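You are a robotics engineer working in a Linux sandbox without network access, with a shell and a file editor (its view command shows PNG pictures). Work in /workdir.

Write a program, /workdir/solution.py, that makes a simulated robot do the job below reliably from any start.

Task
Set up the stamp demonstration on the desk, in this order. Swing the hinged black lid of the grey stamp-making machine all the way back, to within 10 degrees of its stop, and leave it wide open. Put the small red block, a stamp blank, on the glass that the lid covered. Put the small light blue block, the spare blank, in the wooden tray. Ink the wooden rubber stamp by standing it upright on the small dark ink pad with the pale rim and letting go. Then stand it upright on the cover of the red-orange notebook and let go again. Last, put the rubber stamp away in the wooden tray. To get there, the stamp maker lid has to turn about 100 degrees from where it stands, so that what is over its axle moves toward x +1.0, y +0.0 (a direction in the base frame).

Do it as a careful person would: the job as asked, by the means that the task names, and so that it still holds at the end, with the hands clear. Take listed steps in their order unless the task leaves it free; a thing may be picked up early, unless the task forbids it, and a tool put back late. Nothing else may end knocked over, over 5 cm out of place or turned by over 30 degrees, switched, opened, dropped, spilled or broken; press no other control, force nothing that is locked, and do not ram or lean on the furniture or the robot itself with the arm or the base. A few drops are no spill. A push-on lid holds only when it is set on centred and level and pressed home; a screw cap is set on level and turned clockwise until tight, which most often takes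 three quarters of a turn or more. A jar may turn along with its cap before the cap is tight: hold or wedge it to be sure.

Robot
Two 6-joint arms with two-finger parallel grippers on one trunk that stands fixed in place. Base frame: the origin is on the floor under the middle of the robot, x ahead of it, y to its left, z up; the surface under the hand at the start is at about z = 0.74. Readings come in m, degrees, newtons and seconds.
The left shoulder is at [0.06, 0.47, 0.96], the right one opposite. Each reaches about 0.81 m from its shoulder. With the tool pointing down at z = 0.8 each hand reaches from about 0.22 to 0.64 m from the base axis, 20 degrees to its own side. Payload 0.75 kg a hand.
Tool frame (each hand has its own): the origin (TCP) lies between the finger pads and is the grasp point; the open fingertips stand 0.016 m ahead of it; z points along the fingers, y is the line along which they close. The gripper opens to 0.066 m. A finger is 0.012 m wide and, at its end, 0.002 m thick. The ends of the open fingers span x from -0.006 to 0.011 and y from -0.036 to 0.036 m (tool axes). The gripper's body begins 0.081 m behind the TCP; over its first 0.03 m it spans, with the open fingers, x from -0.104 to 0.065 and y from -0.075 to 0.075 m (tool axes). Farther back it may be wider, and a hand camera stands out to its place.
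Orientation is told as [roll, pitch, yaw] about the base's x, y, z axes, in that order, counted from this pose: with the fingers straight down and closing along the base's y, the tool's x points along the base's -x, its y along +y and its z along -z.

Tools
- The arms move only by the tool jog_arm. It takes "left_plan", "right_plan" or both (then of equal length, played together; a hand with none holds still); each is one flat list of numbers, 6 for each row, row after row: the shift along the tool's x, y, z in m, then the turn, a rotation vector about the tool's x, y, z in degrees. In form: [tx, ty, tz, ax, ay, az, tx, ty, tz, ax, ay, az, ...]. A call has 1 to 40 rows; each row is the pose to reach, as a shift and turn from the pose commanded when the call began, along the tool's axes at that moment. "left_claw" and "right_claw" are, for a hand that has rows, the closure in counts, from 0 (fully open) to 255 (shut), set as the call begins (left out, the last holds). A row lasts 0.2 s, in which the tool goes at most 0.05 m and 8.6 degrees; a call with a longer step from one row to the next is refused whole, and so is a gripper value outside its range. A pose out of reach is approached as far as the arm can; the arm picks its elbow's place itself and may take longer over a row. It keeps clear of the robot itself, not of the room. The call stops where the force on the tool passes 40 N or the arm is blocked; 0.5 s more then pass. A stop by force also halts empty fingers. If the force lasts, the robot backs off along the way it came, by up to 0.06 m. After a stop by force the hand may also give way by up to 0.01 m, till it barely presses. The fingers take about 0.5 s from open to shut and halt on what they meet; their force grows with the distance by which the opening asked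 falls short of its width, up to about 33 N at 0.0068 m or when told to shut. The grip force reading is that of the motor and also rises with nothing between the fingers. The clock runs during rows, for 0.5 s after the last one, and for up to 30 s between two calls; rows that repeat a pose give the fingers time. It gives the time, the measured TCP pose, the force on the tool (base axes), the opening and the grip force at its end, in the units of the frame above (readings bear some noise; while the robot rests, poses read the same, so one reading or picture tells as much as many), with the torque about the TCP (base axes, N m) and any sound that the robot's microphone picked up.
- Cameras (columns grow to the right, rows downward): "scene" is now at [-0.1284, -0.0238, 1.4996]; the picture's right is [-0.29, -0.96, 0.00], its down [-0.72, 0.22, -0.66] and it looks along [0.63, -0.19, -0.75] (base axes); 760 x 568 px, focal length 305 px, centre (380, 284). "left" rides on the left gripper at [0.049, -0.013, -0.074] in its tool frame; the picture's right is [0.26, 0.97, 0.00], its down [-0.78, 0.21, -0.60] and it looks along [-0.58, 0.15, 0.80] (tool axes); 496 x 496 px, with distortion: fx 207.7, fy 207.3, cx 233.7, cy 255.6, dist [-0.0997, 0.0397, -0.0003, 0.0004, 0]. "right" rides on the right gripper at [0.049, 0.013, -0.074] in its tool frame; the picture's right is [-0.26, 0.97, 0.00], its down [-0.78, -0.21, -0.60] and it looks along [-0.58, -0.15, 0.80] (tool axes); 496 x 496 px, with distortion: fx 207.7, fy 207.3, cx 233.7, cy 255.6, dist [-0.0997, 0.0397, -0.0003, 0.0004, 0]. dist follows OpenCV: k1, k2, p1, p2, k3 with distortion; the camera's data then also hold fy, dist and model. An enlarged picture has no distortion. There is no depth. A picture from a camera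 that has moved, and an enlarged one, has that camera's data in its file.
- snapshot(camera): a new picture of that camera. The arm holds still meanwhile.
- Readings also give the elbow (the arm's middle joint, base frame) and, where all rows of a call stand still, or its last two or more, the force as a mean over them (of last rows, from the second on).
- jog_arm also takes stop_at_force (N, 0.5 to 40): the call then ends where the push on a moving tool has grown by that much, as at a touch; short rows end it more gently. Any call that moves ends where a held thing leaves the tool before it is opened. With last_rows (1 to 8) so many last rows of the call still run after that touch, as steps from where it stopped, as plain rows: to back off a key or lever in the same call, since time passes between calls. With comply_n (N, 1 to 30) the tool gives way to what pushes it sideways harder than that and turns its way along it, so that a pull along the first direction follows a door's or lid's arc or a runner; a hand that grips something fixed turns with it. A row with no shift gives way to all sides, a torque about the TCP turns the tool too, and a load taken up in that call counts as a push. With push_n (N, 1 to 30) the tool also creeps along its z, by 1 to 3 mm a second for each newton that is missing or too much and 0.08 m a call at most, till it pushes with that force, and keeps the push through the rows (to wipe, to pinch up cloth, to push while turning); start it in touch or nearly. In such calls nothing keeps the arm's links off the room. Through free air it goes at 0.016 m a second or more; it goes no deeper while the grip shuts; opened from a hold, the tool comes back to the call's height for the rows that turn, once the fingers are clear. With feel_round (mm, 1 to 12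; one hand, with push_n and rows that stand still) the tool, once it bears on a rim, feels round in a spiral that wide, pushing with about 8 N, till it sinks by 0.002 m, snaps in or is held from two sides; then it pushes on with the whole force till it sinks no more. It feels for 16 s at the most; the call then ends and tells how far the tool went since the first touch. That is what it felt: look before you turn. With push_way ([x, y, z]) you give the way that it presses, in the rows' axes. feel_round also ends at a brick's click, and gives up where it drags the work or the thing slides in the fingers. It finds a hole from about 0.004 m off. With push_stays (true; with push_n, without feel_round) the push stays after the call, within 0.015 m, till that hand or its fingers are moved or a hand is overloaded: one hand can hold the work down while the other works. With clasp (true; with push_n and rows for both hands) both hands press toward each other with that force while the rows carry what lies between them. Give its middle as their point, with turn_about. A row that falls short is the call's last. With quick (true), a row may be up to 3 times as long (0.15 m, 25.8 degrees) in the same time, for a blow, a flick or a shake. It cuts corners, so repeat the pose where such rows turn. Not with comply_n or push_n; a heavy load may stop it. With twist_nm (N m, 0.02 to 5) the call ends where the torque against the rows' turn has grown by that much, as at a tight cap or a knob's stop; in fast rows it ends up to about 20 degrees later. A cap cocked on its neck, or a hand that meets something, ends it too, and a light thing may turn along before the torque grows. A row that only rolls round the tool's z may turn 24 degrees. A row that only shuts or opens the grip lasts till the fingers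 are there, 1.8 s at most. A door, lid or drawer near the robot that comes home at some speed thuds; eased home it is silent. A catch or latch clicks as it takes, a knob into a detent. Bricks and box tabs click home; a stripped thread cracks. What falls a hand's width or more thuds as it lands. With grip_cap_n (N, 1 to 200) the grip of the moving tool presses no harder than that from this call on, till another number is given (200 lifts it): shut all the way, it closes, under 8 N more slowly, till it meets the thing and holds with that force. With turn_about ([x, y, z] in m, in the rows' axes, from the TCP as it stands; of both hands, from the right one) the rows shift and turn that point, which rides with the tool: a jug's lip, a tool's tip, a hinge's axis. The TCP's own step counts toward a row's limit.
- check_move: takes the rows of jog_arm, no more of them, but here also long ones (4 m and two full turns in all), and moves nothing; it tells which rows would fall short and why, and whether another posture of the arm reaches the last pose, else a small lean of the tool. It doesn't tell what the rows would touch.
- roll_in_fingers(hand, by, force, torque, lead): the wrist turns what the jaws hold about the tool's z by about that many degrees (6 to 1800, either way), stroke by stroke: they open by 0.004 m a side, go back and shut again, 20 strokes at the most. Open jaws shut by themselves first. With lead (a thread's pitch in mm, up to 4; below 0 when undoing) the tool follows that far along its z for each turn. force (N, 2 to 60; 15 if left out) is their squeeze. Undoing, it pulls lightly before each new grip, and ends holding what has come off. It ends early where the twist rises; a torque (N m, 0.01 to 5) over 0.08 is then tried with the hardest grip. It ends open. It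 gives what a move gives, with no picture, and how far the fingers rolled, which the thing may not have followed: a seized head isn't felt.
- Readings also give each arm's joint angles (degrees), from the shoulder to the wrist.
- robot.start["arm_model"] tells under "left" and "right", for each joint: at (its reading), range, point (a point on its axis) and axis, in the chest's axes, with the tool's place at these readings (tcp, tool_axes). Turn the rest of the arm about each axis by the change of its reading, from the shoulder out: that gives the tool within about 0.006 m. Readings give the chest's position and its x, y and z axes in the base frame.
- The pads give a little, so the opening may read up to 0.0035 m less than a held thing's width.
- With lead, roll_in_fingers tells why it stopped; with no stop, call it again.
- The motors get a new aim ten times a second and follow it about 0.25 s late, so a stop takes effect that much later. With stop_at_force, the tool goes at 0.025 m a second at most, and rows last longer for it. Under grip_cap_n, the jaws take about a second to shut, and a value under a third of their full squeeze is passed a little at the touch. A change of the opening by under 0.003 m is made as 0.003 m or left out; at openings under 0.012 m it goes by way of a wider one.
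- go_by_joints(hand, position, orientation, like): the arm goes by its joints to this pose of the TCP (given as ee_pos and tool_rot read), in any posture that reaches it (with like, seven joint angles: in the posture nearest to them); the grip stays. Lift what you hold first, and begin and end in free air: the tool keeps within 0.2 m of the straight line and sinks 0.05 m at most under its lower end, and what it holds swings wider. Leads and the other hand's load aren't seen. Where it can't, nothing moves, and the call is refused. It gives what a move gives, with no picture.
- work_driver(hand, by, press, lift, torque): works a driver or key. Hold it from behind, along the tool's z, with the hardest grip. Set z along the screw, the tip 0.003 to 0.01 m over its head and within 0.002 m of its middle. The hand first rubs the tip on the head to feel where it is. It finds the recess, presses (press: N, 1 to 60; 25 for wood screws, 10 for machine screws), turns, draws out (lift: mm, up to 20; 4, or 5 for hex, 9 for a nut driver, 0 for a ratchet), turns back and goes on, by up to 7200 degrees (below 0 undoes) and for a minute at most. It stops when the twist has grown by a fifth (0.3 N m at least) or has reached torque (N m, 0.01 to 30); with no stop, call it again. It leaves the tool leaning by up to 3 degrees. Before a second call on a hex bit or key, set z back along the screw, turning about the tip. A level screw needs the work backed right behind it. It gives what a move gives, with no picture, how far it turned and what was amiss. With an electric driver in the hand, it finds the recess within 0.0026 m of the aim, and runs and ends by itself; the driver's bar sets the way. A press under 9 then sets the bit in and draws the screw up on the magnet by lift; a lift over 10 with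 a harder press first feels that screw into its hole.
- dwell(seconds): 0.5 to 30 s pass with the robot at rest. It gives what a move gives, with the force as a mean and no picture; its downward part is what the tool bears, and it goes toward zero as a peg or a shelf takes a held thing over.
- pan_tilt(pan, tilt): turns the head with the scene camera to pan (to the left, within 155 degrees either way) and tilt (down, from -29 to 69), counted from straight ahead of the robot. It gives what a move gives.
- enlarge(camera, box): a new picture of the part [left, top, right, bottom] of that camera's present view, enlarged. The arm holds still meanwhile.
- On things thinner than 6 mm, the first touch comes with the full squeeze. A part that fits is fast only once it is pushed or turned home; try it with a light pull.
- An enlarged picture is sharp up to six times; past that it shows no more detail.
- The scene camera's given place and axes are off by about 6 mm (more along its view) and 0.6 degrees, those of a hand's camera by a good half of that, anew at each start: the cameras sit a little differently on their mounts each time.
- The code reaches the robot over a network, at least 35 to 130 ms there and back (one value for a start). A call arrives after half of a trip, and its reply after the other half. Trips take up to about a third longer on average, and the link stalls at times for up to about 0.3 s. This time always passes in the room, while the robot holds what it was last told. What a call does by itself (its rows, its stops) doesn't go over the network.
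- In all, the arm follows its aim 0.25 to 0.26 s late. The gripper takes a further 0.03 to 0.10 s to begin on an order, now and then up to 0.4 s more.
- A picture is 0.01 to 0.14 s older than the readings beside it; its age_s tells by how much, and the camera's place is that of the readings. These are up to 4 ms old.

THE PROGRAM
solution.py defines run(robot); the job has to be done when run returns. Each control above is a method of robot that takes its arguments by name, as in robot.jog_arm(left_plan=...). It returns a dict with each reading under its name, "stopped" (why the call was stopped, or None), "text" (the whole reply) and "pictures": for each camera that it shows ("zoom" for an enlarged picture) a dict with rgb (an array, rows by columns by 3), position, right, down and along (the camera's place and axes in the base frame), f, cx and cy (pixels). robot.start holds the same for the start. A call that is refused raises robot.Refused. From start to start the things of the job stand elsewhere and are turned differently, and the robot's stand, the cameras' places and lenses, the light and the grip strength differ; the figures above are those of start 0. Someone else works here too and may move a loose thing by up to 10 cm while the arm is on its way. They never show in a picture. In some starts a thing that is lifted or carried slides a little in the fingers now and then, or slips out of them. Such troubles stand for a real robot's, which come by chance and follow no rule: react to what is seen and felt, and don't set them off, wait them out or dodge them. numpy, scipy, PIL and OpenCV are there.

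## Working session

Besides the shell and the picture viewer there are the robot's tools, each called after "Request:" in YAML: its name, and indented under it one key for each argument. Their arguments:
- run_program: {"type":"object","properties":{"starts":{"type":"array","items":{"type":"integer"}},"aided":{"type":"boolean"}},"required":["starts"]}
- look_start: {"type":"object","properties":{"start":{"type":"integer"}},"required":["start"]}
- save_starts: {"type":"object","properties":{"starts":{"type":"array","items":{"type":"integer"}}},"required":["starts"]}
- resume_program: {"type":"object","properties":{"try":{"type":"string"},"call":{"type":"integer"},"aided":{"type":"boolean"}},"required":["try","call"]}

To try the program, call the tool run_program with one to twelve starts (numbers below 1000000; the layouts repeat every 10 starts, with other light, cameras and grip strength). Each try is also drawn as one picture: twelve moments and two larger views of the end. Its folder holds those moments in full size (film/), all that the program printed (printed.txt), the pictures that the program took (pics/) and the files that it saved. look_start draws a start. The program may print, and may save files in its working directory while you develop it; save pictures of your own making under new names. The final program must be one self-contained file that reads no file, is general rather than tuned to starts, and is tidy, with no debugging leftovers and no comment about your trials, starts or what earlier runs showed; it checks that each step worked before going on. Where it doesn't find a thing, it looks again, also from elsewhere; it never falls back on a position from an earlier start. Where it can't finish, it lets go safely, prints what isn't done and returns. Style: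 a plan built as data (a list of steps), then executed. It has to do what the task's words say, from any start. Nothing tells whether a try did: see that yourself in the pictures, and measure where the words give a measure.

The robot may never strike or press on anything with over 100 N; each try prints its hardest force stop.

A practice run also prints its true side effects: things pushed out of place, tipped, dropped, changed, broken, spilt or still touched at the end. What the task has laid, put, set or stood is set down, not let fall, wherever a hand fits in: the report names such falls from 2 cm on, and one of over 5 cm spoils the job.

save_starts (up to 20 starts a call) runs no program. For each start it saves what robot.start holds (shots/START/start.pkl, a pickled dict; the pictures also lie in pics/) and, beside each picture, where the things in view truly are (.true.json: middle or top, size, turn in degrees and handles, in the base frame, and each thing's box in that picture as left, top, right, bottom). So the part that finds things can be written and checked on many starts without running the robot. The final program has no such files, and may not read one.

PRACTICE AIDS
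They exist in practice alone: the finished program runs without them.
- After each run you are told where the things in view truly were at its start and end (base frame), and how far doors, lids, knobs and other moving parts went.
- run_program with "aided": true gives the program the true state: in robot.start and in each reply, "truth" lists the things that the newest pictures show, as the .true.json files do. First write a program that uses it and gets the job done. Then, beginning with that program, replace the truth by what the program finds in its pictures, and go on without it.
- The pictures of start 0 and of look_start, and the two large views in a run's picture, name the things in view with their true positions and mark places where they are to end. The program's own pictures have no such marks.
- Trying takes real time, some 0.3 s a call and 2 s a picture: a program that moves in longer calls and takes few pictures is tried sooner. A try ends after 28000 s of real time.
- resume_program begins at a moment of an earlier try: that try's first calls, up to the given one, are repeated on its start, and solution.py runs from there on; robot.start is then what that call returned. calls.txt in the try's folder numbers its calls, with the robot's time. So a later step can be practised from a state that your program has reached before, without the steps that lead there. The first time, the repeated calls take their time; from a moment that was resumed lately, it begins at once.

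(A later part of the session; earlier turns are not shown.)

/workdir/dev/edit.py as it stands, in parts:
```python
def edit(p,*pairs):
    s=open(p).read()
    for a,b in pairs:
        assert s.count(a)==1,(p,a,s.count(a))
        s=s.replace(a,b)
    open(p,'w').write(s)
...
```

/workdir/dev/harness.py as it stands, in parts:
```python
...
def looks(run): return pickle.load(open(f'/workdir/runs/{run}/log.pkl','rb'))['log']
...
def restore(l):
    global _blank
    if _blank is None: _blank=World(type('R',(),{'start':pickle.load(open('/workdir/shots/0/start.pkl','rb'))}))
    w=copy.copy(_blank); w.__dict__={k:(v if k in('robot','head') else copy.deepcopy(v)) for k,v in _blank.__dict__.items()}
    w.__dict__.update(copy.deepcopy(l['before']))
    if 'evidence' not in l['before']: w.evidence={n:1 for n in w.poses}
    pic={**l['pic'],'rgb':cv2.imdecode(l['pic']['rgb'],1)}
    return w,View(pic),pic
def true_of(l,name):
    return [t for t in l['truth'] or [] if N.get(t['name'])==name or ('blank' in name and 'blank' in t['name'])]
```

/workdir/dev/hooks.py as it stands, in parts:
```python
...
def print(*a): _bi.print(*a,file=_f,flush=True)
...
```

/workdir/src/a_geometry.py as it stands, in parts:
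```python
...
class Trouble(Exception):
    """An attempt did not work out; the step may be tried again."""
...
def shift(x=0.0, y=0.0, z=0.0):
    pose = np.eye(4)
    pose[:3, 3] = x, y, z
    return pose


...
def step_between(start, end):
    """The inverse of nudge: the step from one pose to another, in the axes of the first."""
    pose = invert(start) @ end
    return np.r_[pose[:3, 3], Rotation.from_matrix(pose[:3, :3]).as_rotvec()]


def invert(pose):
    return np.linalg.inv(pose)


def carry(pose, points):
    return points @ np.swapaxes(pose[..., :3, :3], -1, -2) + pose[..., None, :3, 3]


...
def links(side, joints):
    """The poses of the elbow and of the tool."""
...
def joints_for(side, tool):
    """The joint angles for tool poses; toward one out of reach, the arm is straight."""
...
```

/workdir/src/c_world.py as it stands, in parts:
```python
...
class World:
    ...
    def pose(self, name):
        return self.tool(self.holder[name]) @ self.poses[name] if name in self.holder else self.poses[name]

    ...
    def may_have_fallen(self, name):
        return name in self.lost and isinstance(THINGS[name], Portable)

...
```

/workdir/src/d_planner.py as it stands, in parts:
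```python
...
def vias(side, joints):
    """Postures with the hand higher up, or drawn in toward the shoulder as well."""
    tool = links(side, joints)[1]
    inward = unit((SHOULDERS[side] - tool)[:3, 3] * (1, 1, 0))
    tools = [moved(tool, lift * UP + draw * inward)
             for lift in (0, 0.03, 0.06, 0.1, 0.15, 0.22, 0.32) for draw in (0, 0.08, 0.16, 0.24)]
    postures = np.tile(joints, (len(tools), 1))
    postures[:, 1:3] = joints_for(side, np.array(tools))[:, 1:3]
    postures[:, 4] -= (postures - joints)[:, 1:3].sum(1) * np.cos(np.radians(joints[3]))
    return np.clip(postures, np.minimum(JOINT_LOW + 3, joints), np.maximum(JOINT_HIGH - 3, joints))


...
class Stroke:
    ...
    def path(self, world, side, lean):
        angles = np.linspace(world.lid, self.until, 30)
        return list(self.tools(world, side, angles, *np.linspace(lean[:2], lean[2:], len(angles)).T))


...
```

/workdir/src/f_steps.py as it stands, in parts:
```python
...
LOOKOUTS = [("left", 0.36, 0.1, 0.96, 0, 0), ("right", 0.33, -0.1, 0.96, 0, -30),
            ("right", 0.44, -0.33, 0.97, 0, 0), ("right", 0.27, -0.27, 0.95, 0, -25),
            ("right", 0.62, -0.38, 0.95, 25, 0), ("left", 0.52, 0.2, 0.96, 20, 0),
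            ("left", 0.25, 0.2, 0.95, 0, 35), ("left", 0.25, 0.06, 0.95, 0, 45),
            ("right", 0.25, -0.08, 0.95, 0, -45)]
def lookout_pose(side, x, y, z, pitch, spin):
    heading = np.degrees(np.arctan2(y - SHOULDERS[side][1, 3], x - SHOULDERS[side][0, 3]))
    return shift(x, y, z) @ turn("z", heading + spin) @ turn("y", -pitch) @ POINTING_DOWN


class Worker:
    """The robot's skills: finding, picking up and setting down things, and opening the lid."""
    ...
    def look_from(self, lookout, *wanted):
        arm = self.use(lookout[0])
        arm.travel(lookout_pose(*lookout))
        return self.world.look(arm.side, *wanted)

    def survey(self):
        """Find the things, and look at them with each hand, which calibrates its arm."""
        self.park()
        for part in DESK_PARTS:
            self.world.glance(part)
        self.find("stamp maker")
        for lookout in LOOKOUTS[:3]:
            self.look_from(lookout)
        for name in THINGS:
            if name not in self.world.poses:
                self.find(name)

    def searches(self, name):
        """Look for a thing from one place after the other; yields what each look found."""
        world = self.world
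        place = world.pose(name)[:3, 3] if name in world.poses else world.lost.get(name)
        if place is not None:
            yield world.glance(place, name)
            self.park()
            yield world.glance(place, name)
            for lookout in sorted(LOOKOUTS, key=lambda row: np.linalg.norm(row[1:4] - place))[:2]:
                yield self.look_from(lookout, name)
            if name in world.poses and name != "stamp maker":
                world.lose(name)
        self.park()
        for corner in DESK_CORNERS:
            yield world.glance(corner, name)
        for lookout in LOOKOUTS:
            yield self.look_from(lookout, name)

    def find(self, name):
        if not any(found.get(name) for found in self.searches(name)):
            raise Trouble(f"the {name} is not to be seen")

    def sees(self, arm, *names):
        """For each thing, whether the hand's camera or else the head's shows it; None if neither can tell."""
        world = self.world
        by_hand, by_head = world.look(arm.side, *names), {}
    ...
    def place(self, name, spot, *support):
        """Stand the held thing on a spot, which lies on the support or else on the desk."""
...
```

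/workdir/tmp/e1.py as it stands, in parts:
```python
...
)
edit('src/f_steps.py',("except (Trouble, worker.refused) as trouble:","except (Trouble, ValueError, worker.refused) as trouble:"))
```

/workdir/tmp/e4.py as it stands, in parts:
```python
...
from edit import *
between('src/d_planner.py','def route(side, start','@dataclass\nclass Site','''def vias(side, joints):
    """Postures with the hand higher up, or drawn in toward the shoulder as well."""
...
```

```bash
cd /workdir; cat > dev/heldstat.py <<'EOF'
import sys; sys.path.insert(0,'/workdir/dev')
from harness import *
import harness
H={'rubber stamp':0.037,'red blank':0.019,'blue blank':0.019}
allz=[]
for run in sys.argv[1:]:
    D=pickle.load(open(f'/workdir/runs/{run}/log.pkl','rb')); L=D['log']; w=restore(L[0])[0]
    def err(i):
        l=L[i]; w.__dict__.update(l['before'])
        if not w.holder or 'dist' not in l['pic']: return None
        name=list(w.holder)[0]; ts=true_of(l,name)
        if not ts: return None
        c=(w.pose(name)@shift(z=H[name]))[:3,3]; t=min(ts,key=lambda t:np.linalg.norm(t['centre']-c))
        return (t['centre']-c)*1000,name,w.holder[name],t['tilt'],w.readings['time'],w.readings[w.holder[name]+'_ft_force']
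    for i in range(len(L)):
        e=err(i)
        if e is None: continue
        m=[m for m in D['moves'] if abs(m['t']-e[4])<0.01]
        if not m or len(m[-1]['rows'])<12: continue
        m=m[-1]
        nxt=next((x for x in map(err,range(i+1,min(i+4,len(L)))) if x is not None),None)
        if nxt is None: continue
        d=e[0]-nxt[0]; v=(m['rows'][-2]-m['rows'][-5])/0.6; allz.append(np.r_[d,v])
        if np.linalg.norm(d)>8: print(run,i,e[1],e[2],np.round(d),'tilt',e[3],nxt[3],'speed',np.round(v),'q',np.round(m['q']),e[5])
allz=np.array(allz); print(len(allz),allz[:,:3].mean(0),allz[:,:3].std(0)); print(np.round(np.corrcoef(allz.T)[2],2))
EOF
python3 dev/heldstat.py $(cd runs; ls -d 011* 013* 014*)
```

```text
011_start231 52 blue blank right [-1.  1. -9.] tilt 5 1 speed [  0.  11.   0.   0. -11.   0.] q [ 59.  44.  71.  23.  55. 114.] [-9.2, -15.8, 3.6]
013_start411 106 rubber stamp left [-15.   6. -19.] tilt 18 14 speed [  0.   2.  13.   0. -20.  -0.] q [-27.  53.  48. -14.  69.  49.] [-23.8, 12.1, 3.7]
014_start421 106 rubber stamp left [-15.   6. -21.] tilt 18 14 speed [  0.   1.  15.   0. -24.   0.] q [-27.  55.  44. -14.  72.  47.] [-18.4, 12.2, 5.7]
014_start423 67 blue blank right [ -1.   1. -12.] tilt 4 1 speed [ -0.  12. -11.   0.  -1.  -0.] q [65. 48. 65. -4. 49. 10.] [-8.8, -19.4, 3.1]
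163 [-0.13941125  0.32883942 -0.86771076] [2.17601209 1.89015709 2.8493376 ]
[ 0.62 -0.25  1.   -0.03 -0.11  0.02 -0.09  0.15 -0.11]
```

```bash
cd /workdir; cat > tmp/mk.py <<'EOF'
import sys; sys.path.insert(0,'/workdir/dev')
from harness import *
D=pickle.load(open('runs/014_start421/log.pkl','rb'))
k=[i for i,m in enumerate(D['moves']) if abs(m['t']-321.1)<0.1][0]
rows=D['moves'][k]['rows']; prev=D['moves'][k-1]['rows'][-1]
cuts=sys.argv[1]
src=open('src/a_geometry.py').read()+f'''
ROWS=np.array({rows.tolist()}); PREV=np.array({prev.tolist()})
np.set_printoptions(linewidth=200,suppress=True)
def run(robot):
    cmd=links('left',PREV)[1]; a=0
    for b in {cuts}:
        part=links('left',ROWS[a:b])[1]; a=b
        st=np.array([step_between(cmd,p) for p in part]); cmd=part[-1]
        r=robot.jog_arm(left_plan=np.c_[st[:,:3],np.degrees(st[:,3:])].ravel().tolist())
        print('rows to',b,np.round(ROWS[b-1],1),r['time'],r['left_joint angles'],r['stopped'])
        for k in range(3):
            r=robot.snapshot(camera='left')
            t=[t for t in r['truth'] if t['name']=='rubber stamp'][0]
            T=shift(*r['left_ee_pos']); T[:3,:3]=Rotation.from_euler('xyz',r['left_tool_rot'],degrees=True).as_matrix()
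            print('  ',r['time'],r['left_joint angles'],t['centre'],t['tilt'],np.round(carry(invert(T),np.array([t['centre']]))[0]*1000))
            if k<2: robot.dwell(seconds=0.5)
'''
open('solution.py','w').write(src)
EOF
python3 tmp/mk.py "[6,14,21,31]"
```

```text
(no output)
```

Request:
resume_program:
  try: "014_start421"
  call: 231
  aided: true

```text
start 421: the program crashed; ended at 316 s after 2 calls; force stops 0; side effects: stamp is still touched; picture: runs/015_start421/film.png
truly, at the start (base frame, m): stamp maker lid middle [0.521, -0.08, 0.872], turned to -0.0 degrees (shut 0.0, open 100.0); self-inking stamp blank middle [0.387, -0.251, 0.759], turned 168.0 degrees; self-inking stamp blank middle [0.562, -0.242, 0.759], turned -77.0 degrees; finished work tray middle [0.537, 0.138, 0.752], turned 175.0 degrees; rubber stamp middle [0.304, -0.282, 0.777], turned -23.0 degrees; ink pad middle [0.235, 0.229, 0.747], turned -15.0 degrees; pocket notebook middle [0.301, -0.114, 0.744], turned -31.0 degrees; flash key of the stamp maker middle [0.43, -0.168, 0.835], slid to -0.0 (shut 0.0, open 0.004); order clipboard middle [0.34, 0.44, 0.744], turned -90.0 degrees
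truly, at the end (base frame, m): stamp maker lid middle [0.609, -0.08, 0.983], turned to 98.3 degrees (shut 0.0, open 100.0); self-inking stamp blank middle [0.53, -0.081, 0.851], turned -2.0 degrees; stamp maker glass top [0.53, -0.08, 0.832], turned -90.0 degrees; self-inking stamp blank middle [0.497, 0.138, 0.764], turned -95.0 degrees; finished work tray middle [0.537, 0.138, 0.752], turned 176.0 degrees; rubber stamp middle [0.293, -0.089, 0.894], turned 62.0 degrees; ink pad middle [0.236, 0.228, 0.747], turned -15.0 degrees; pocket notebook middle [0.301, -0.115, 0.744], turned -31.0 degrees; flash key of the stamp maker middle [0.43, -0.168, 0.835], slid to -0.0 (shut 0.0, open 0.004); stamp maker middle [0.52, -0.08, 0.815], turned -90.0 degrees
truly, parts that move: stamp maker lid turns from 0 (shut) to 100 (open) degrees: -0 at the start, -0 to 98.3 on the way, 98.3 at the end; flash key of the stamp maker slides from 0 (shut) to 4 (open) mm: -0 at the start, -0 to -0 on the way, -0 at the end; stamp maker power switch turns from -25 (shut) to 25 (open) degrees: -25 at the start, -25 to -25 on the way, -25 at the end
rows to 6 [-72.5  50.4  34.   19.7  85.1 -58.3] 315.5 [72.5, 53.8, 0.0, 34.0, -20.3, 85.3, 58.1] None
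Traceback (most recent call last):
  File "solution.py", line 161, in run
    T=shift(*r['left_ee_pos']); T[:3,:3]=Rotation.from_euler('xyz',r['left_tool_rot'],degrees=True).as_matrix()
             ~^^^^^^^^^^^^^^^
KeyError: 'left_ee_pos'
```

```bash
cd /workdir; python3 - <<'EOF'
s=open('tmp/mk.py').read()
s=s.replace("""            r=robot.snapshot(camera='left')
            t=[t for t in r['truth']""","""            s=robot.snapshot(camera='left')
            t=[t for t in s['truth']""").replace("if k<2: robot.dwell","if k<2: r=robot.dwell")
open('tmp/mk.py','w').write(s)
EOF
python3 tmp/mk.py "[6,14,21,31]"
```

```text
(no output)
```

Request:
resume_program:
  try: "014_start421"
  call: 231
  aided: true

```text
start 421: the program ran to its end; ended at 331 s after 24 calls; force stops 0; side effects: stamp is still touched; picture: runs/016_start421/film.png
truly, at the start (base frame, m): stamp maker lid middle [0.521, -0.08, 0.872], turned to -0.0 degrees (shut 0.0, open 100.0); self-inking stamp blank middle [0.387, -0.251, 0.759], turned 168.0 degrees; self-inking stamp blank middle [0.562, -0.242, 0.759], turned -77.0 degrees; finished work tray middle [0.537, 0.138, 0.752], turned 175.0 degrees; rubber stamp middle [0.304, -0.282, 0.777], turned -23.0 degrees; ink pad middle [0.235, 0.229, 0.747], turned -15.0 degrees; pocket notebook middle [0.301, -0.114, 0.744], turned -31.0 degrees; flash key of the stamp maker middle [0.43, -0.168, 0.835], slid to -0.0 (shut 0.0, open 0.004); order clipboard middle [0.34, 0.44, 0.744], turned -90.0 degrees
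truly, at the end (base frame, m): stamp maker lid middle [0.609, -0.08, 0.983], turned to 98.3 degrees (shut 0.0, open 100.0); self-inking stamp blank middle [0.53, -0.081, 0.851], turned -2.0 degrees; stamp maker glass top [0.53, -0.08, 0.832], turned -90.0 degrees; self-inking stamp blank middle [0.496, 0.138, 0.764], turned -95.0 degrees; finished work tray middle [0.537, 0.137, 0.752], turned 176.0 degrees; rubber stamp middle [0.569, 0.152, 0.821], turned 5.0 degrees; ink pad middle [0.236, 0.228, 0.747], turned -15.0 degrees; pocket notebook middle [0.301, -0.115, 0.744], turned -31.0 degrees; stamp maker middle [0.52, -0.08, 0.815], turned -90.0 degrees; stamp maker cord middle [0.668, -0.113, 0.776]; stamp maker plug middle [0.73, -0.15, 0.761], turned -90.0 degrees; flash key of the stamp maker middle [0.43, -0.168, 0.835], slid to -0.0 (shut 0.0, open 0.004); stamp offer sign middle [0.76, 0.402, 1.05], turned -78.0 degrees; order clipboard middle [0.34, 0.44, 0.744], turned -90.0 degrees
truly, parts that move: stamp maker lid turns from 0 (shut) to 100 (open) degrees: -0 at the start, -0 to 98.3 on the way, 98.3 at the end; flash key of the stamp maker slides from 0 (shut) to 4 (open) mm: -0 at the start, -0 to -0 on the way, -0 at the end; stamp maker power switch turns from -25 (shut) to 25 (open) degrees: -25 at the start, -25 to -25 on the way, -25 at the end
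rows to 6 [-72.5  50.4  34.   19.7  85.1 -58.3] 315.4 [72.5, 53.9, 0.0, 33.8, -20.3, 85.5, 58.0] None
   315.4 [72.5, 53.9, 0.0, 33.8, -20.3, 85.5, 58.0] [0.293, -0.09, 0.894] 2 [-17. -13. -14.]
   316.5 [72.5, 53.9, 0.0, 33.6, -20.3, 85.6, 58.0] [0.293, -0.09, 0.895] 2 [-17. -13. -14.]
   317.6 [72.5, 53.9, 0.0, 33.6, -20.3, 85.7, 58.0] [0.293, -0.09, 0.896] 2 [-17. -12. -14.]
rows to 14 [-51.4  53.5  26.7   3.9  97.3  -9.1] 319.9 [51.5, 56.1, 0.0, 26.7, -4.6, 97.1, 9.1] None
   319.9 [51.5, 56.1, 0.0, 26.7, -4.6, 97.1, 9.1] [0.42, 0.025, 0.897] 17 [-10. -11. -18.]
   321.0 [51.4, 56.8, 0.0, 25.2, -4.4, 98.1, 8.8] [0.419, 0.026, 0.898] 17 [-12. -11. -18.]
   322.1 [51.4, 56.7, 0.0, 25.2, -4.4, 98.1, 8.8] [0.419, 0.026, 0.899] 17 [-11. -11. -18.]
rows to 21 [-29.7  52.4  22.3 -12.9 106.8  42.2] 324.1 [30.0, 56.4, 0.0, 20.4, 12.3, 108.1, -41.5] None
   324.1 [30.0, 56.4, 0.0, 20.4, 12.3, 108.1, -41.5] [0.516, 0.156, 0.947] 12 [-1. -5. -5.]
   325.2 [30.0, 55.9, 0.0, 19.7, 12.4, 108.2, -41.6] [0.507, 0.161, 0.937] 14 [-11. -10. -22.]
   326.3 [30.0, 55.9, 0.0, 19.8, 12.4, 108.2, -41.6] [0.507, 0.161, 0.937] 14 [-11. -10. -23.]
rows to 31 [-27.6  55.3  45.  -14.2  71.   47.3] 328.9 [27.3, 55.9, 0.0, 44.1, 13.9, 72.5, -47.0] None
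   328.9 [27.3, 55.9, 0.0, 44.1, 13.9, 72.5, -47.0] [0.558, 0.157, 0.809] 17 [-17. -14. -23.]
   330.0 [27.3, 56.2, 0.0, 43.7, 13.8, 72.4, -47.0] [0.569, 0.152, 0.821] 15 [ -6.  -7. -11.]
   331.1 [27.3, 56.3, 0.0, 43.6, 13.9, 72.4, -47.0] [0.569, 0.152, 0.821] 15 [ -6.  -7. -11.]
```

```bash
cd /workdir; sed -i "s/for k in range(3):/for k in range(4):/; s/if k<2: r=robot.dwell/if k==2: r=robot.dwell/; s/print('  ',r\['time'\],r\['left_joint angles'\]/print('  ',r['time'],r['left_joint angles'],np.round(s['pictures']['left']['position'],4)/" tmp/mk.py; python3 tmp/mk.py "[14,16,18,20,21]"
```

```text
(no output)
```

Request:
resume_program:
  try: "014_start421"
  call: 231
  aided: true

```text
start 421: the program ran to its end; ended at 327 s after 30 calls; force stops 0; side effects: stamp is still touched; picture: runs/017_start421/film.png
truly, at the start (base frame, m): stamp maker lid middle [0.521, -0.08, 0.872], turned to -0.0 degrees (shut 0.0, open 100.0); self-inking stamp blank middle [0.387, -0.251, 0.759], turned 168.0 degrees; self-inking stamp blank middle [0.562, -0.242, 0.759], turned -77.0 degrees; finished work tray middle [0.537, 0.138, 0.752], turned 175.0 degrees; rubber stamp middle [0.304, -0.282, 0.777], turned -23.0 degrees; ink pad middle [0.235, 0.229, 0.747], turned -15.0 degrees; pocket notebook middle [0.301, -0.114, 0.744], turned -31.0 degrees; flash key of the stamp maker middle [0.43, -0.168, 0.835], slid to -0.0 (shut 0.0, open 0.004); order clipboard middle [0.34, 0.44, 0.744], turned -90.0 degrees
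truly, at the end (base frame, m): stamp maker lid middle [0.609, -0.08, 0.983], turned to 98.3 degrees (shut 0.0, open 100.0); self-inking stamp blank middle [0.53, -0.081, 0.851], turned -2.0 degrees; stamp maker glass top [0.53, -0.08, 0.832], turned -90.0 degrees; self-inking stamp blank middle [0.497, 0.138, 0.764], turned -95.0 degrees; finished work tray middle [0.537, 0.138, 0.752], turned 176.0 degrees; rubber stamp middle [0.509, 0.161, 0.936], turned 1.0 degrees; ink pad middle [0.236, 0.228, 0.747], turned -15.0 degrees; pocket notebook middle [0.301, -0.115, 0.744], turned -31.0 degrees; stamp maker middle [0.52, -0.08, 0.815], turned -90.0 degrees; stamp offer sign middle [0.76, 0.402, 1.05], turned -78.0 degrees; flash key of the stamp maker middle [0.43, -0.168, 0.835], slid to -0.0 (shut 0.0, open 0.004); order clipboard middle [0.34, 0.44, 0.744], turned -90.0 degrees
truly, parts that move: stamp maker lid turns from 0 (shut) to 100 (open) degrees: -0 at the start, -0 to 98.3 on the way, 98.3 at the end; flash key of the stamp maker slides from 0 (shut) to 4 (open) mm: -0 at the start, -0 to -0 on the way, -0 at the end; stamp maker power switch turns from -25 (shut) to 25 (open) degrees: -25 at the start, -25 to -25 on the way, -25 at the end

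   317.0 [51.7, 57.3, 0.0, 24.5, -4.8, 98.1, 9.4] [0.3839 0.0429 0.9881] [0.419, 0.024, 0.896] 17 [-12. -11. -18.]
   318.2 [51.6, 57.3, 0.0, 24.6, -4.7, 98.2, 9.3] [0.3841 0.0431 0.9883] [0.419, 0.024, 0.896] 17 [-11. -11. -18.]
rows to 16 [-45.2  53.7  25.2  -0.9 100.2   5.6] 319.6 [45.4, 56.6, 0.0, 24.7, 0.3, 100.2, -5.7] None
   319.6 [45.4, 56.6, 0.0, 24.7, 0.3, 100.2, -5.7] [0.4237 0.0888 0.9977] [0.448, 0.061, 0.903] 18 [-10. -11. -19.]
   319.6 [45.4, 56.6, 0.0, 24.7, 0.3, 100.2, -5.7] [0.4236 0.0888 0.9977] [0.448, 0.061, 0.903] 18 [-10. -11. -19.]
   319.6 [45.4, 56.6, 0.0, 24.7, 0.3, 100.2, -5.7] [0.4236 0.0888 0.9977] [0.448, 0.061, 0.903] 18 [-10. -11. -19.]
   320.8 [45.4, 56.4, 0.0, 25.0, 0.3, 100.1, -5.7] [0.4236 0.089  0.9979] [0.448, 0.061, 0.903] 18 [ -9. -11. -19.]
rows to 18 [-39.   53.6  23.9  -5.7 102.9  20.2] 321.9 [39.2, 56.8, 0.0, 22.8, 5.0, 103.1, -20.0] None
   321.9 [39.2, 56.8, 0.0, 22.8, 5.0, 103.1, -20.0] [0.4613 0.1353 1.0065] [0.475, 0.099, 0.911] 18 [ -9. -10. -20.]
   321.9 [39.2, 56.8, 0.0, 22.8, 5.0, 103.1, -20.0] [0.4612 0.1354 1.0062] [0.475, 0.1, 0.91] 18 [-10. -10. -21.]
   321.9 [39.2, 56.8, 0.0, 22.8, 5.0, 103.1, -20.0] [0.4612 0.1354 1.0062] [0.475, 0.1, 0.91] 18 [-10. -10. -21.]
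   323.1 [39.2, 56.5, 0.0, 23.4, 5.1, 102.9, -20.1] [0.4612 0.1355 1.0063] [0.475, 0.1, 0.911] 18 [ -9.  -9. -20.]
rows to 20 [-32.8  53.   22.8 -10.5 105.6  34.9] 324.2 [33.1, 55.7, 0.0, 22.1, 9.7, 105.7, -34.8] None
   324.2 [33.1, 55.7, 0.0, 22.1, 9.7, 105.7, -34.8] [0.4943 0.1846 1.0195] [0.498, 0.14, 0.926] 16 [-10.  -9. -22.]
   324.2 [33.1, 55.7, 0.0, 22.1, 9.7, 105.7, -34.8] [0.4943 0.1846 1.0195] [0.498, 0.14, 0.926] 16 [-10.  -9. -22.]
   324.2 [33.1, 55.7, 0.0, 22.1, 9.7, 105.7, -34.8] [0.4943 0.1846 1.0195] [0.498, 0.139, 0.926] 16 [ -9. -10. -22.]
   325.4 [33.1, 55.6, 0.0, 22.5, 9.8, 105.7, -35.0] [0.4943 0.1847 1.0197] [0.498, 0.14, 0.926] 15 [ -9.  -9. -21.]
rows to 21 [-29.7  52.4  22.3 -12.9 106.8  42.2] 326.2 [30.0, 55.8, 0.0, 21.2, 12.3, 107.3, -41.7] None
   326.2 [30.0, 55.8, 0.0, 21.2, 12.3, 107.3, -41.7] [0.5106 0.2099 1.0238] [0.511, 0.16, 0.936] 13 [ -9.  -7. -18.]
   326.2 [30.0, 55.8, 0.0, 21.2, 12.3, 107.3, -41.7] [0.5108 0.2099 1.0255] [0.511, 0.16, 0.937] 13 [ -9.  -8. -17.]
   326.2 [30.0, 55.8, 0.0, 21.2, 12.3, 107.3, -41.7] [0.5108 0.2102 1.0274] [0.51, 0.16, 0.937] 13 [ -9.  -9. -17.]
   327.3 [29.9, 55.1, 0.0, 21.9, 12.3, 107.0, -42.0] [0.5102 0.2106 1.027 ] [0.509, 0.161, 0.936] 14 [-10.  -9. -21.]
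```

```bash
cd /workdir; f() { grep -n "" runs/$1/log.txt | grep -v "tray: true\|notebook: true\|ink pad: true" | grep -B$3 -A$4 -m1 "$2" | cut -c1-185; echo ------; }; f 014_start427 "the hand met" 16 3;  f 014_start426 "has slid in" 16 14; grep -n "" runs/014_start428/log.txt | grep -v "tray: true\|notebook: true\|ink pad: true\|red blank: true" | sed -n '/DROP blue/,+42p' | cut -c1-185
```

```text
268:      r t=268.8 n=4 p=[0.241 0.144 0.801] lag=[ 0.9 -2.3 -2.7] 0.6 gap=0.0661 q=[ 64.  59.  52.  39.  55. 103.] 
269:      r t=271.4 n=10 p=[0.25  0.127 0.867] lag=[ -2.   -3.8 -29.5] 2.7 gap=0.0661 q=[ 63.  51.  54.  36.  61. 107.] 
270:  [70] right ('rubber stamp',) 0.1s rubb:0.98/1.0/1 ink :0.75/0.9/1/c0.64
271:         rubber stamp: true [0.248, 0.144, 0.792] yaw -88.0 tilt 0 foot 0.755 err [-3.4  0.5 -4. ] -0 tilt~0
273:  [71] scene ('rubber stamp', 'ink pad') 0.1s rubb:0.94/0.9/4 ink :1.00/0.4/1/c0.92
274:         rubber stamp: true [0.248, 0.144, 0.792] yaw -88.0 tilt 0 foot 0.755 err [-2.5  1.9 -3.7] 0 tilt~0
276:done: put the rubber stamp on the ink pad
277:  [72] scene ('notebook',) 0.1s note:1.00/0.7/0
279:  [73] scene ('rubber stamp',) 0.1s rubb:0.96/0.9/1 ink :1.00/0.4/0/c0.91
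280:         rubber stamp: true [0.248, 0.144, 0.792] yaw -88.0 tilt 0 foot 0.755 err [-2.5  2.  -3.6] 0 tilt~1
282:   way rubber stamp direct 1.5583619410087866 right [np.float64(0.12154811631310111), np.float64(0.794104944407641)]
283:      r t=273.6 n=2 p=[0.251 0.128 0.868] lag=[ -1.6  -3.5 -27.2] 2.5 gap=0.0661 q=[ 63.  51.  53.  36.  62. 107.] 
284:      r t=274.6 n=2 p=[0.254 0.133 0.868] lag=[  0.1  -0.7 -13. ] 1.5 gap=0.0661 q=[ 62.  51.  54.  40.  59. 103.] 
285:  [74] right ('rubber stamp',) 0.1s rubb:0.99/1.0/0 ink :0.69/0.9/0/c0.59
286:         rubber stamp: true [0.248, 0.144, 0.792] yaw -88.0 tilt 0 foot 0.755 err [-2.6  1.9 -3.5] 0 tilt~1
288:      r t=276.0 n=3 p=[0.253 0.139 0.868] lag=[ 5.1 -0.   2.7] 0.7 gap=0.0661 q=[ 63.  51.  55.  41.  57. 102.] 
289:put the rubber stamp on the notebook: the hand met something on its way to the rubber stamp
290:  [75] scene ('notebook',) 0.0s note:1.00/0.7/0
292:  [76] scene ('rubber stamp',) 0.1s rubb:0.93/0.8/1 ink :1.00/0.5/0/c0.88
293:         rubber stamp: true [0.248, 0.144, 0.792] yaw -88.0 tilt 0 foot 0.755 err [-2.6  2.  -3.4] 0 tilt~1
------
95:  [18] right ('red blank',) 0.1s red :0.95/1.0/0 tray*:-
96:         red blank: true [0.45, -0.461, 0.759] yaw 47.0 tilt 0 foot 0.74 err [ 1.   5.6 -0.2] 1 tilt~0
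97:      r t=99.0 n=3 p=[ 0.451 -0.455  0.764] lag=[2.1 5.  2.6] 0.8 gap=0.066 q=[  9.  37.  98. -14.  62. -31.] 
98:  [19] right ('red blank',) 0.1s red :0.95/1.0/0 tray*:-
99:         red blank: true [0.45, -0.461, 0.759] yaw 47.0 tilt 0 foot 0.74 err [ 0.9  5.6 -0.2] 1 tilt~0
100:      r t=101.0 n=2 p=[ 0.451 -0.456  0.764] lag=[2.  4.6 2.5] 0.7 gap=0.0329 q=[  9.  37.  98. -15.  61. -31.] 
101:  [20] right ('red blank',) 0.1s red :0.97/0.5/0 tray*:-
102:         red blank: true [0.449, -0.461, 0.759] yaw 47.0 tilt 0 foot 0.74 err [ 1.6  5.1 -0.1] 1 tilt~1
103:      r t=103.2 n=7 p=[ 0.451 -0.452  0.801] lag=[ -6.9   1.1 -14.3] 2.1 gap=0.0329 q=[  9.  33.  97. -13.  67. -33.] 
104:  [21] right ('red blank',) 0.1s red :0.95/0.6/0 tray*:-
105:         red blank: true [0.45, -0.457, 0.795] yaw 47.0 tilt 1 foot 0.776 err [0.9 4.6 0.3] 0 tilt~1
106:   way red blank direct 0.23319987169970469 right [0]
107:      r t=112.1 n=40 p=[ 0.51  -0.212  0.916] lag=[-1.9 -1.5  0.2] 0.8 gap=0.0329 q=[  34.   28.   79.  -12.   62. -126.] 
108:      r t=114.7 n=10 p=[ 0.571 -0.122  0.9  ] lag=[1.1 0.9 1.8] 0.3 gap=0.0329 q=[  38.   49.   45.  -11.   71. -141.] 
109:  [22] right ('red blank', 'stamp maker') 0.1s tray:0.88/0.2/2 stam:0.93/0.5/1 red :0.36/0.6/5 red ~:0.95/0.6/4 ink :0.44/0.4/1/c0.24 tray*:-
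110:         red blank: true [0.572, -0.128, 0.882] yaw -179.0 tilt 26 foot 0.851 err [-0.8  6.5 -3.6] -0 tilt~20
112:put the red blank on the glass: the red blank has slid in the fingers
113:  [23] scene ('stamp maker',) 0.2s note:0.92/0.3/0 stam:0.91/0.9/1 red :0.97/0.2/1 rubb:0.99/0.8/0 ink :0.84/1.0/0/c0.79 tray*:-
115:         red blank: true [0.572, -0.128, 0.882] yaw -179.0 tilt 26 foot 0.851 err [-0.2  5.7 -2.6] -1 tilt~21
116:         rubber stamp: true [0.426, -0.327, 0.777] yaw -118.0 tilt 0 foot 0.74 err [-0.3  5.9 -0.3] 0 tilt~1
118:   way red blank direct inf None [0]
119:   ways 0.7130904380508637 right [np.float64(inf), np.float64(0.13371460064712584)]
120:      r t=121.4 n=24 p=[ 0.292 -0.126  0.824] lag=[1.9 0.9 4. ] 0.4 gap=0.0328 q=[  55.   25.  102.    3.   55. -127.] 
121:  [24] right ('red blank',) 0.1s note:0.90/0.4/3 red :0.99/0.7/4 ink :0.94/0.4/0/c0.70 tray*:-
123:         red blank: true [0.286, -0.131, 0.809] yaw -180.0 tilt 9 foot 0.785 err [ 0.2  5.4 -0.8] 0 tilt~7
125:      r t=122.9 n=3 p=[ 0.295 -0.126  0.807] lag=[ 0.9 -0.2  2.8] 0.4 gap=0.0328 q=[  52.   30.   98.    9.   58. -134.] 
126:  [25] right ('red blank',) 0.1s note:0.86/0.3/0 red :0.98/0.7/0 ink :0.94/0.2/0/c0.64 tray*:-
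127:         red blank: true [0.286, -0.131, 0.792] yaw -180.0 tilt 2 foot 0.772 err [ 0.4  5.3 -0.5] 0 tilt~1
129:      r t=124.3 n=3 p=[ 0.295 -0.125  0.791] lag=[ 1.5 -1.3  3.4] 0.4 gap=0.0328 q=[  52.   32.   98.    9.   56. -134.] 
130:  [26] right ('red blank',) 0.1s note:0.80/0.3/0 red :0.99/0.7/0 tray*:-
131:         red blank: true [0.286, -0.13, 0.776] yaw 180.0 tilt 1 foot 0.756 err [ 0.4  5.  -0.7] -0 tilt~1
------
155:DROP blue blank [ 0.61 -0.45  0.8 ]
156:      r t=161.3 n=1 p=[ 0.606 -0.457  0.829] lag=[ -3.9   5.1 -22.5] 2.7 gap=0.0 q=[ 1. 40. 75. -0. 55. 29.] 
157:put the blue blank in the tray: the blue blank slipped out of the fingers
158:  [37] scene ('tray',) 1.0s tray:0.98/1.0/0 stam:0.90/0.6/0 red :0.99/0.6/0 ink :0.88/0.6/0/c0.77 blue*:-
161:  [38] scene ('blue blank',) 1.0s stam:0.94/0.4/1 rubb:0.97/0.7/0 blue*:0.96/1.0/0
162:         rubber stamp: true [0.379, -0.344, 0.777] yaw -115.0 tilt 0 foot 0.74 err [-7.5 -0.7 -0.5] -1 tilt~1
163:         blue blank: true [0.639, -0.402, 0.757] yaw 153.0 tilt 90 foot 0.74 err [-3.6  4.3  0. ] -0 tilt~90
164:   way blue blank direct inf None [None, np.float64(0.8522619340249523)]
165:   ways 1.7370316381920001 left [np.float64(inf), np.float64(1.8569340551871703)]
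166:      r t=165.2 n=2 p=[ 0.605 -0.457  0.83 ] lag=[ -4.4   4.9 -21.8] 2.4 gap=0.0657 q=[ 1. 39. 76. -0. 54. 29.] 
167:      r t=173.8 n=40 p=[ 0.618 -0.419  0.828] lag=[1.3 0.1 2.5] 0.7 gap=0.0657 q=[ 14.  38.  86. -41.  40. -70.] 
168:      r t=176.8 n=12 p=[ 0.619 -0.39   0.821] lag=[ 1.  -0.1  1.4] 1.3 gap=0.0657 q=[ 17.  38.  90. -52.  34. -96.] 
169:  [39] right ('blue blank',) 0.0s blue:0.98/1.0/0
170:         blue blank: true [0.639, -0.402, 0.757] yaw 153.0 tilt 90 foot 0.74 err [-2.8  3.7 -0.6] -0 tilt~90
171:      r t=178.0 n=3 p=[ 0.625 -0.394  0.804] lag=[-4.3  1.4  0.1] 0.8 gap=0.0657 q=[ 17.  40.  89. -57.  32. -91.] 
172:  [40] right ('blue blank',) 0.0s blue:0.96/1.0/0
173:         blue blank: true [0.639, -0.402, 0.757] yaw 153.0 tilt 90 foot 0.74 err [-2.8  3.6 -0.7] -0 tilt~90
174:      r t=179.5 n=4 p=[ 0.631 -0.396  0.78 ] lag=[-4.7  1.6 -1. ] 0.8 gap=0.0657 q=[ 16.  44.  88. -60.  31. -88.] 
175:  [41] right ('blue blank',) 0.0s blue:0.98/1.0/0
176:         blue blank: true [0.639, -0.402, 0.757] yaw 153.0 tilt 90 foot 0.74 err [-2.9  3.5 -0.7] -0 tilt~90
177:      r t=181.0 n=4 p=[ 0.637 -0.397  0.76 ] lag=[-3.   2.7 -0.9] 0.8 gap=0.0657 q=[ 16.  48.  86. -63.  30. -86.] 
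178:  [42] right ('blue blank',) 0.1s blue:0.99/1.0/0
179:         blue blank: true [0.639, -0.402, 0.757] yaw 153.0 tilt 90 foot 0.74 err [-3.1  3.4 -0.6] -0 tilt~89
180:      r t=182.8 n=2 p=[ 0.638 -0.397  0.759] lag=[-2.2  2.5 -1. ] 0.7 gap=0.0375 q=[ 16.  48.  85. -63.  30. -86.] 
181:  [43] right ('blue blank',) 0.0s blue:0.97/0.8/30 blue~:0.95/0.8/4
182:         blue blank: true [0.643, -0.393, 0.757] yaw 158.0 tilt 90 foot 0.74 err [-2.7  2.5  0.5] -1 tilt~91
183:      r t=184.8 n=7 p=[ 0.627 -0.393  0.792] lag=[ -5.    0.  -21.3] 2.1 gap=0.0375 q=[ 17.  42.  88. -57.  32. -91.] 
184:  [44] right ('blue blank',) 0.0s blue:0.94/0.9/0
185:         blue blank: true [0.632, -0.389, 0.789] yaw 158.0 tilt 90 foot 0.772 err [-2.7  2.3  0.6] -1 tilt~91
186:   way blue blank direct inf None [0]
187:   ways 1.7370065913509176 left [np.float64(inf), np.float64(2.011696757786864)]
188:      r t=190.5 n=40 p=[ 0.6   -0.41   0.896] lag=[ 161.5 -149.    -7.7] 100.7 gap=0.0 q=[ 17.  26.  98. -57.  36. -91.] stopped in row 8 (right hand): the held thing left the tool;
189:put the blue blank in the tray: the blue blank slipped out of the fingers
190:  [45] scene ('tray',) 0.9s tray:0.98/1.0/0 stam:0.90/0.6/0 red :0.95/0.6/0 ink :0.88/0.6/0/c0.77 blue*:-
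193:  [46] scene ('blue blank',) 0.9s stam:0.94/0.6/1 red :1.00/0.6/0 rubb:0.98/0.8/0 blue*:0.97/0.6/2
195:         rubber stamp: true [0.379, -0.344, 0.777] yaw -115.0 tilt 0 foot 0.74 err [-7.7 -0.9 -0.4] -1 tilt~1
196:         blue blank: true [0.602, -0.447, 0.759] yaw 42.0 tilt 0 foot 0.74 err [-8.8 -4.  -0.2] -3 tilt~3
197:   way blue blank direct inf None [None, np.float64(0.11231355579188639)]
198:   ways 1.6131535358956657 left [np.float64(inf), np.float64(0.6252065856663989)]
199:      r t=194.4 n=2 p=[ 0.601 -0.411  0.897] lag=[ 1.  -0.   1.5] 0.4 gap=0.066 q=[ 17.  26.  98. -58.  36. -91.] 
200:      r t=200.2 n=26 p=[ 0.595 -0.448  0.832] lag=[2.  2.4 4.9] 0.9 gap=0.066 q=[  2.  47.  61.  -1.  75. -36.] 
201:  [47] right ('blue blank',) 0.0s blue:0.96/1.0/2
202:         blue blank: true [0.602, -0.447, 0.759] yaw 42.0 tilt 0 foot 0.74 err [-7.8 -4.5 -0.9] -1 tilt~1
```

```bash
cd /workdir; cat > tmp/e2.py <<'EOF'
import sys; sys.path.insert(0,'dev')
from edit import *
edit('src/d_planner.py',
('''    postures[:, 1:3] = joints_for(side, np.array(tools))[:, 1:3]
''','''    postures[:, 1:3] = joints_for(side, np.array(tools))[:, 1:3]
    # A nearly straight arm sways: the shoulder lifts the hand instead.
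    postures[:, 1:3] += np.clip(min(joints[2], 45) - postures[:, 2:3], 0, None) * (-0.5, 1)
'''))
edit('src/f_steps.py',
('''    def survey(self):''','''    def lookouts_for(self, place):
        """The lookouts, those first from which the place shows near and in the middle of the picture."""
        def remoteness(lookout):
            seen = carry(invert(lookout_pose(*lookout) @ self.world.mounts[lookout[0]]), place[None])[0]
            return np.linalg.norm(seen) + np.linalg.norm(seen[:2] - (0, -0.3 * seen[2]))

        return sorted(LOOKOUTS, key=remoteness)

    def survey(self):'''),
('''sorted(LOOKOUTS, key=lambda row: np.linalg.norm(row[1:4] - place))[:2]:''','''self.lookouts_for(place)[:2]:'''),
('''            raise Trouble(f"the {name} is not to be seen")

''','''            raise Trouble(f"the {name} is not to be seen")
        if self.world.may_have_fallen(name):
            self.look_from(self.lookouts_for(self.world.pose(name)[:3, 3])[0], name)

'''))
EOF
python3 tmp/e2.py; cat > tmp/p.py <<'EOF'
import sys; sys.path.insert(0,'/workdir/dev')
from harness import *
w,v,pic=restore(looks('014_start424')[105])
k=Worker.__new__(Worker); k.world=w
for x in np.arange(0.22,0.73,0.1):
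    row=[]
    for y in np.arange(-0.45,0.3,0.1):
        p=np.array([x,y,0.76]); l=k.lookouts_for(p)[0]
        s=carry(invert(lookout_pose(*l)@w.mounts[l[0]]),p[None])[0]
        row.append(f"{LOOKOUTS.index(l)}:{np.linalg.norm(s):.2f}({s[0]/s[2]:+.1f},{s[1]/s[2]:+.1f})")
    print(round(x,2),' '.join(row))
EOF
python3 tmp/p.py; python3 dev/routes.py 0 1 2 3 4 5 6 7 8 9 2>&1 | tail -14 | cut -c1-200
```

```text
0.22 3:0.32(-0.9,-0.8) 3:0.27(-0.4,-0.8) 3:0.27(+0.1,-0.7) 8:0.27(-0.3,-0.7) 8:0.27(+0.1,-0.6) 7:0.26(-0.1,-0.6) 6:0.27(-0.2,-0.6) 6:0.27(+0.2,-0.7)
0.32 3:0.33(-0.7,-0.3) 3:0.29(-0.3,-0.3) 3:0.28(+0.1,-0.3) 1:0.28(-0.2,-0.6) 8:0.29(+0.1,-0.2) 7:0.29(-0.0,-0.2) 6:0.29(-0.2,-0.2) 6:0.29(+0.2,-0.2)
0.42 2:0.31(-0.5,-0.6) 2:0.29(-0.1,-0.6) 2:0.30(+0.3,-0.6) 1:0.31(-0.2,-0.2) 1:0.31(+0.1,-0.1) 0:0.30(-0.0,-0.2) 0:0.29(+0.3,-0.4) 5:0.26(+0.3,-2.1)
0.52 4:0.25(-1.0,-2.2) 2:0.31(-0.1,-0.2) 2:0.32(+0.2,-0.2) 1:0.37(-0.2,+0.1) 1:0.37(+0.1,+0.1) 5:0.31(-0.5,-0.6) 5:0.27(-0.1,-0.8) 5:0.26(+0.4,-0.9)
0.62 4:0.26(-0.5,-0.9) 4:0.25(+0.1,-1.0) 4:0.28(+0.6,-1.0) 4:0.34(+1.2,-1.1) 5:0.41(-0.6,-0.3) 5:0.35(-0.3,-0.3) 5:0.31(-0.0,-0.4) 5:0.30(+0.4,-0.4)
0.72 4:0.30(-0.3,-0.4) 4:0.30(+0.1,-0.5) 4:0.32(+0.4,-0.5) 4:0.37(+0.8,-0.6) 5:0.46(-0.4,-0.1) 5:0.41(-0.2,-0.1) 5:0.38(+0.1,-0.1) 5:0.37(+0.4,-0.2)
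0 red z0.91 h14 g3.0 n82 | blu z0.89 h15 g3.0 n43 | blu z0.82 h8 g3.4 n25 | rub z0.81 h7 g4.0 n33 | rub z0.80 h6 g4.0 n33 | rub z0.89 h15 g3.2 n28
1 red z0.93 h19 g3.7 n72 | blu z0.89 h15 g2.5 n34 | blu z0.83 h9 g3.4 n61 | rub z0.81 h7 g4.2 n45 | rub z0.81 h7 g2.0 n21 | rub z0.80 h6 g2.5 n41 | rub z0.94 h19 g2.9 n49
2 red z0.93 h19 g3.5 n109 | blu z0.93 h19 g3.2 n46 | blu z0.83 h8 g3.4 n24 | rub z0.81 h7 g3.1 n57 | rub z0.80 h6 g3.0 n62 | rub z0.90 h15 g2.7 n68
3 red z0.91 h15 g2.3 n39 | blu z0.89 h15 g3.5 n38 | blu z0.82 h8 g3.4 n47 | rub z0.82 h8 g1.9 n57 | rub z0.80 h6 g1.8 n27 | rub z0.93 h19 g3.3 n83
4 red z0.91 h15 g3.3 n80 | blu z0.93 h19 g2.9 n41 | blu z0.83 h8 g3.3 n26 | rub z0.81 h7 g4.0 n41 | rub z0.80 h6 g4.0 n17 | rub z0.91 h16 g3.2 n57
5 red z0.91 h14 g2.5 n25 | blu z0.89 h15 g4.0 n43 | blu z0.83 h8 g3.4 n14 | rub z0.85 h11 g2.6 n44 | rub z0.80 h6 g2.6 n19 | rub z0.89 h15 g3.6 n34
6 red z0.91 h15 g4.1 n60 | blu z0.89 h15 g4.0 n45 | blu z0.83 h8 g3.4 n14 | rub z0.81 h7 g3.3 n44 | rub z0.81 h7 g3.3 n26 | rub z0.80 h6 g4.0 n25 | rub z0.83 h8 g3.4 n36
7 red z0.91 h15 g4.1 n61 | blu z0.84 h10 g3.0 n42 | blu z0.82 h8 g3.4 n19 | rub z0.83 h9 g3.0 n63 | rub z0.83 h8 g4.4 n45 | rub z0.90 h16 g3.2 n33
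8 red z0.93 h19 g2.2 n91 | blu z0.89 h15 g4.0 n44 | blu z0.82 h8 g3.4 n39 | rub z0.81 h7 g3.6 n36 | rub z0.80 h6 g4.0 n29 | rub z0.89 h14 g3.2 n29
9 red z0.91 h17 g2.0 n124 | blu z0.93 h19 g3.6 n45 | blu z0.83 h8 g2.8 n18 | rub z0.84 h10 g3.6 n74 | rub z0.80 h6 g4.0 n25 | rub z0.89 h15 g3.4 n37
time 18.991292715072632 mean h 0.11399293536440384
```

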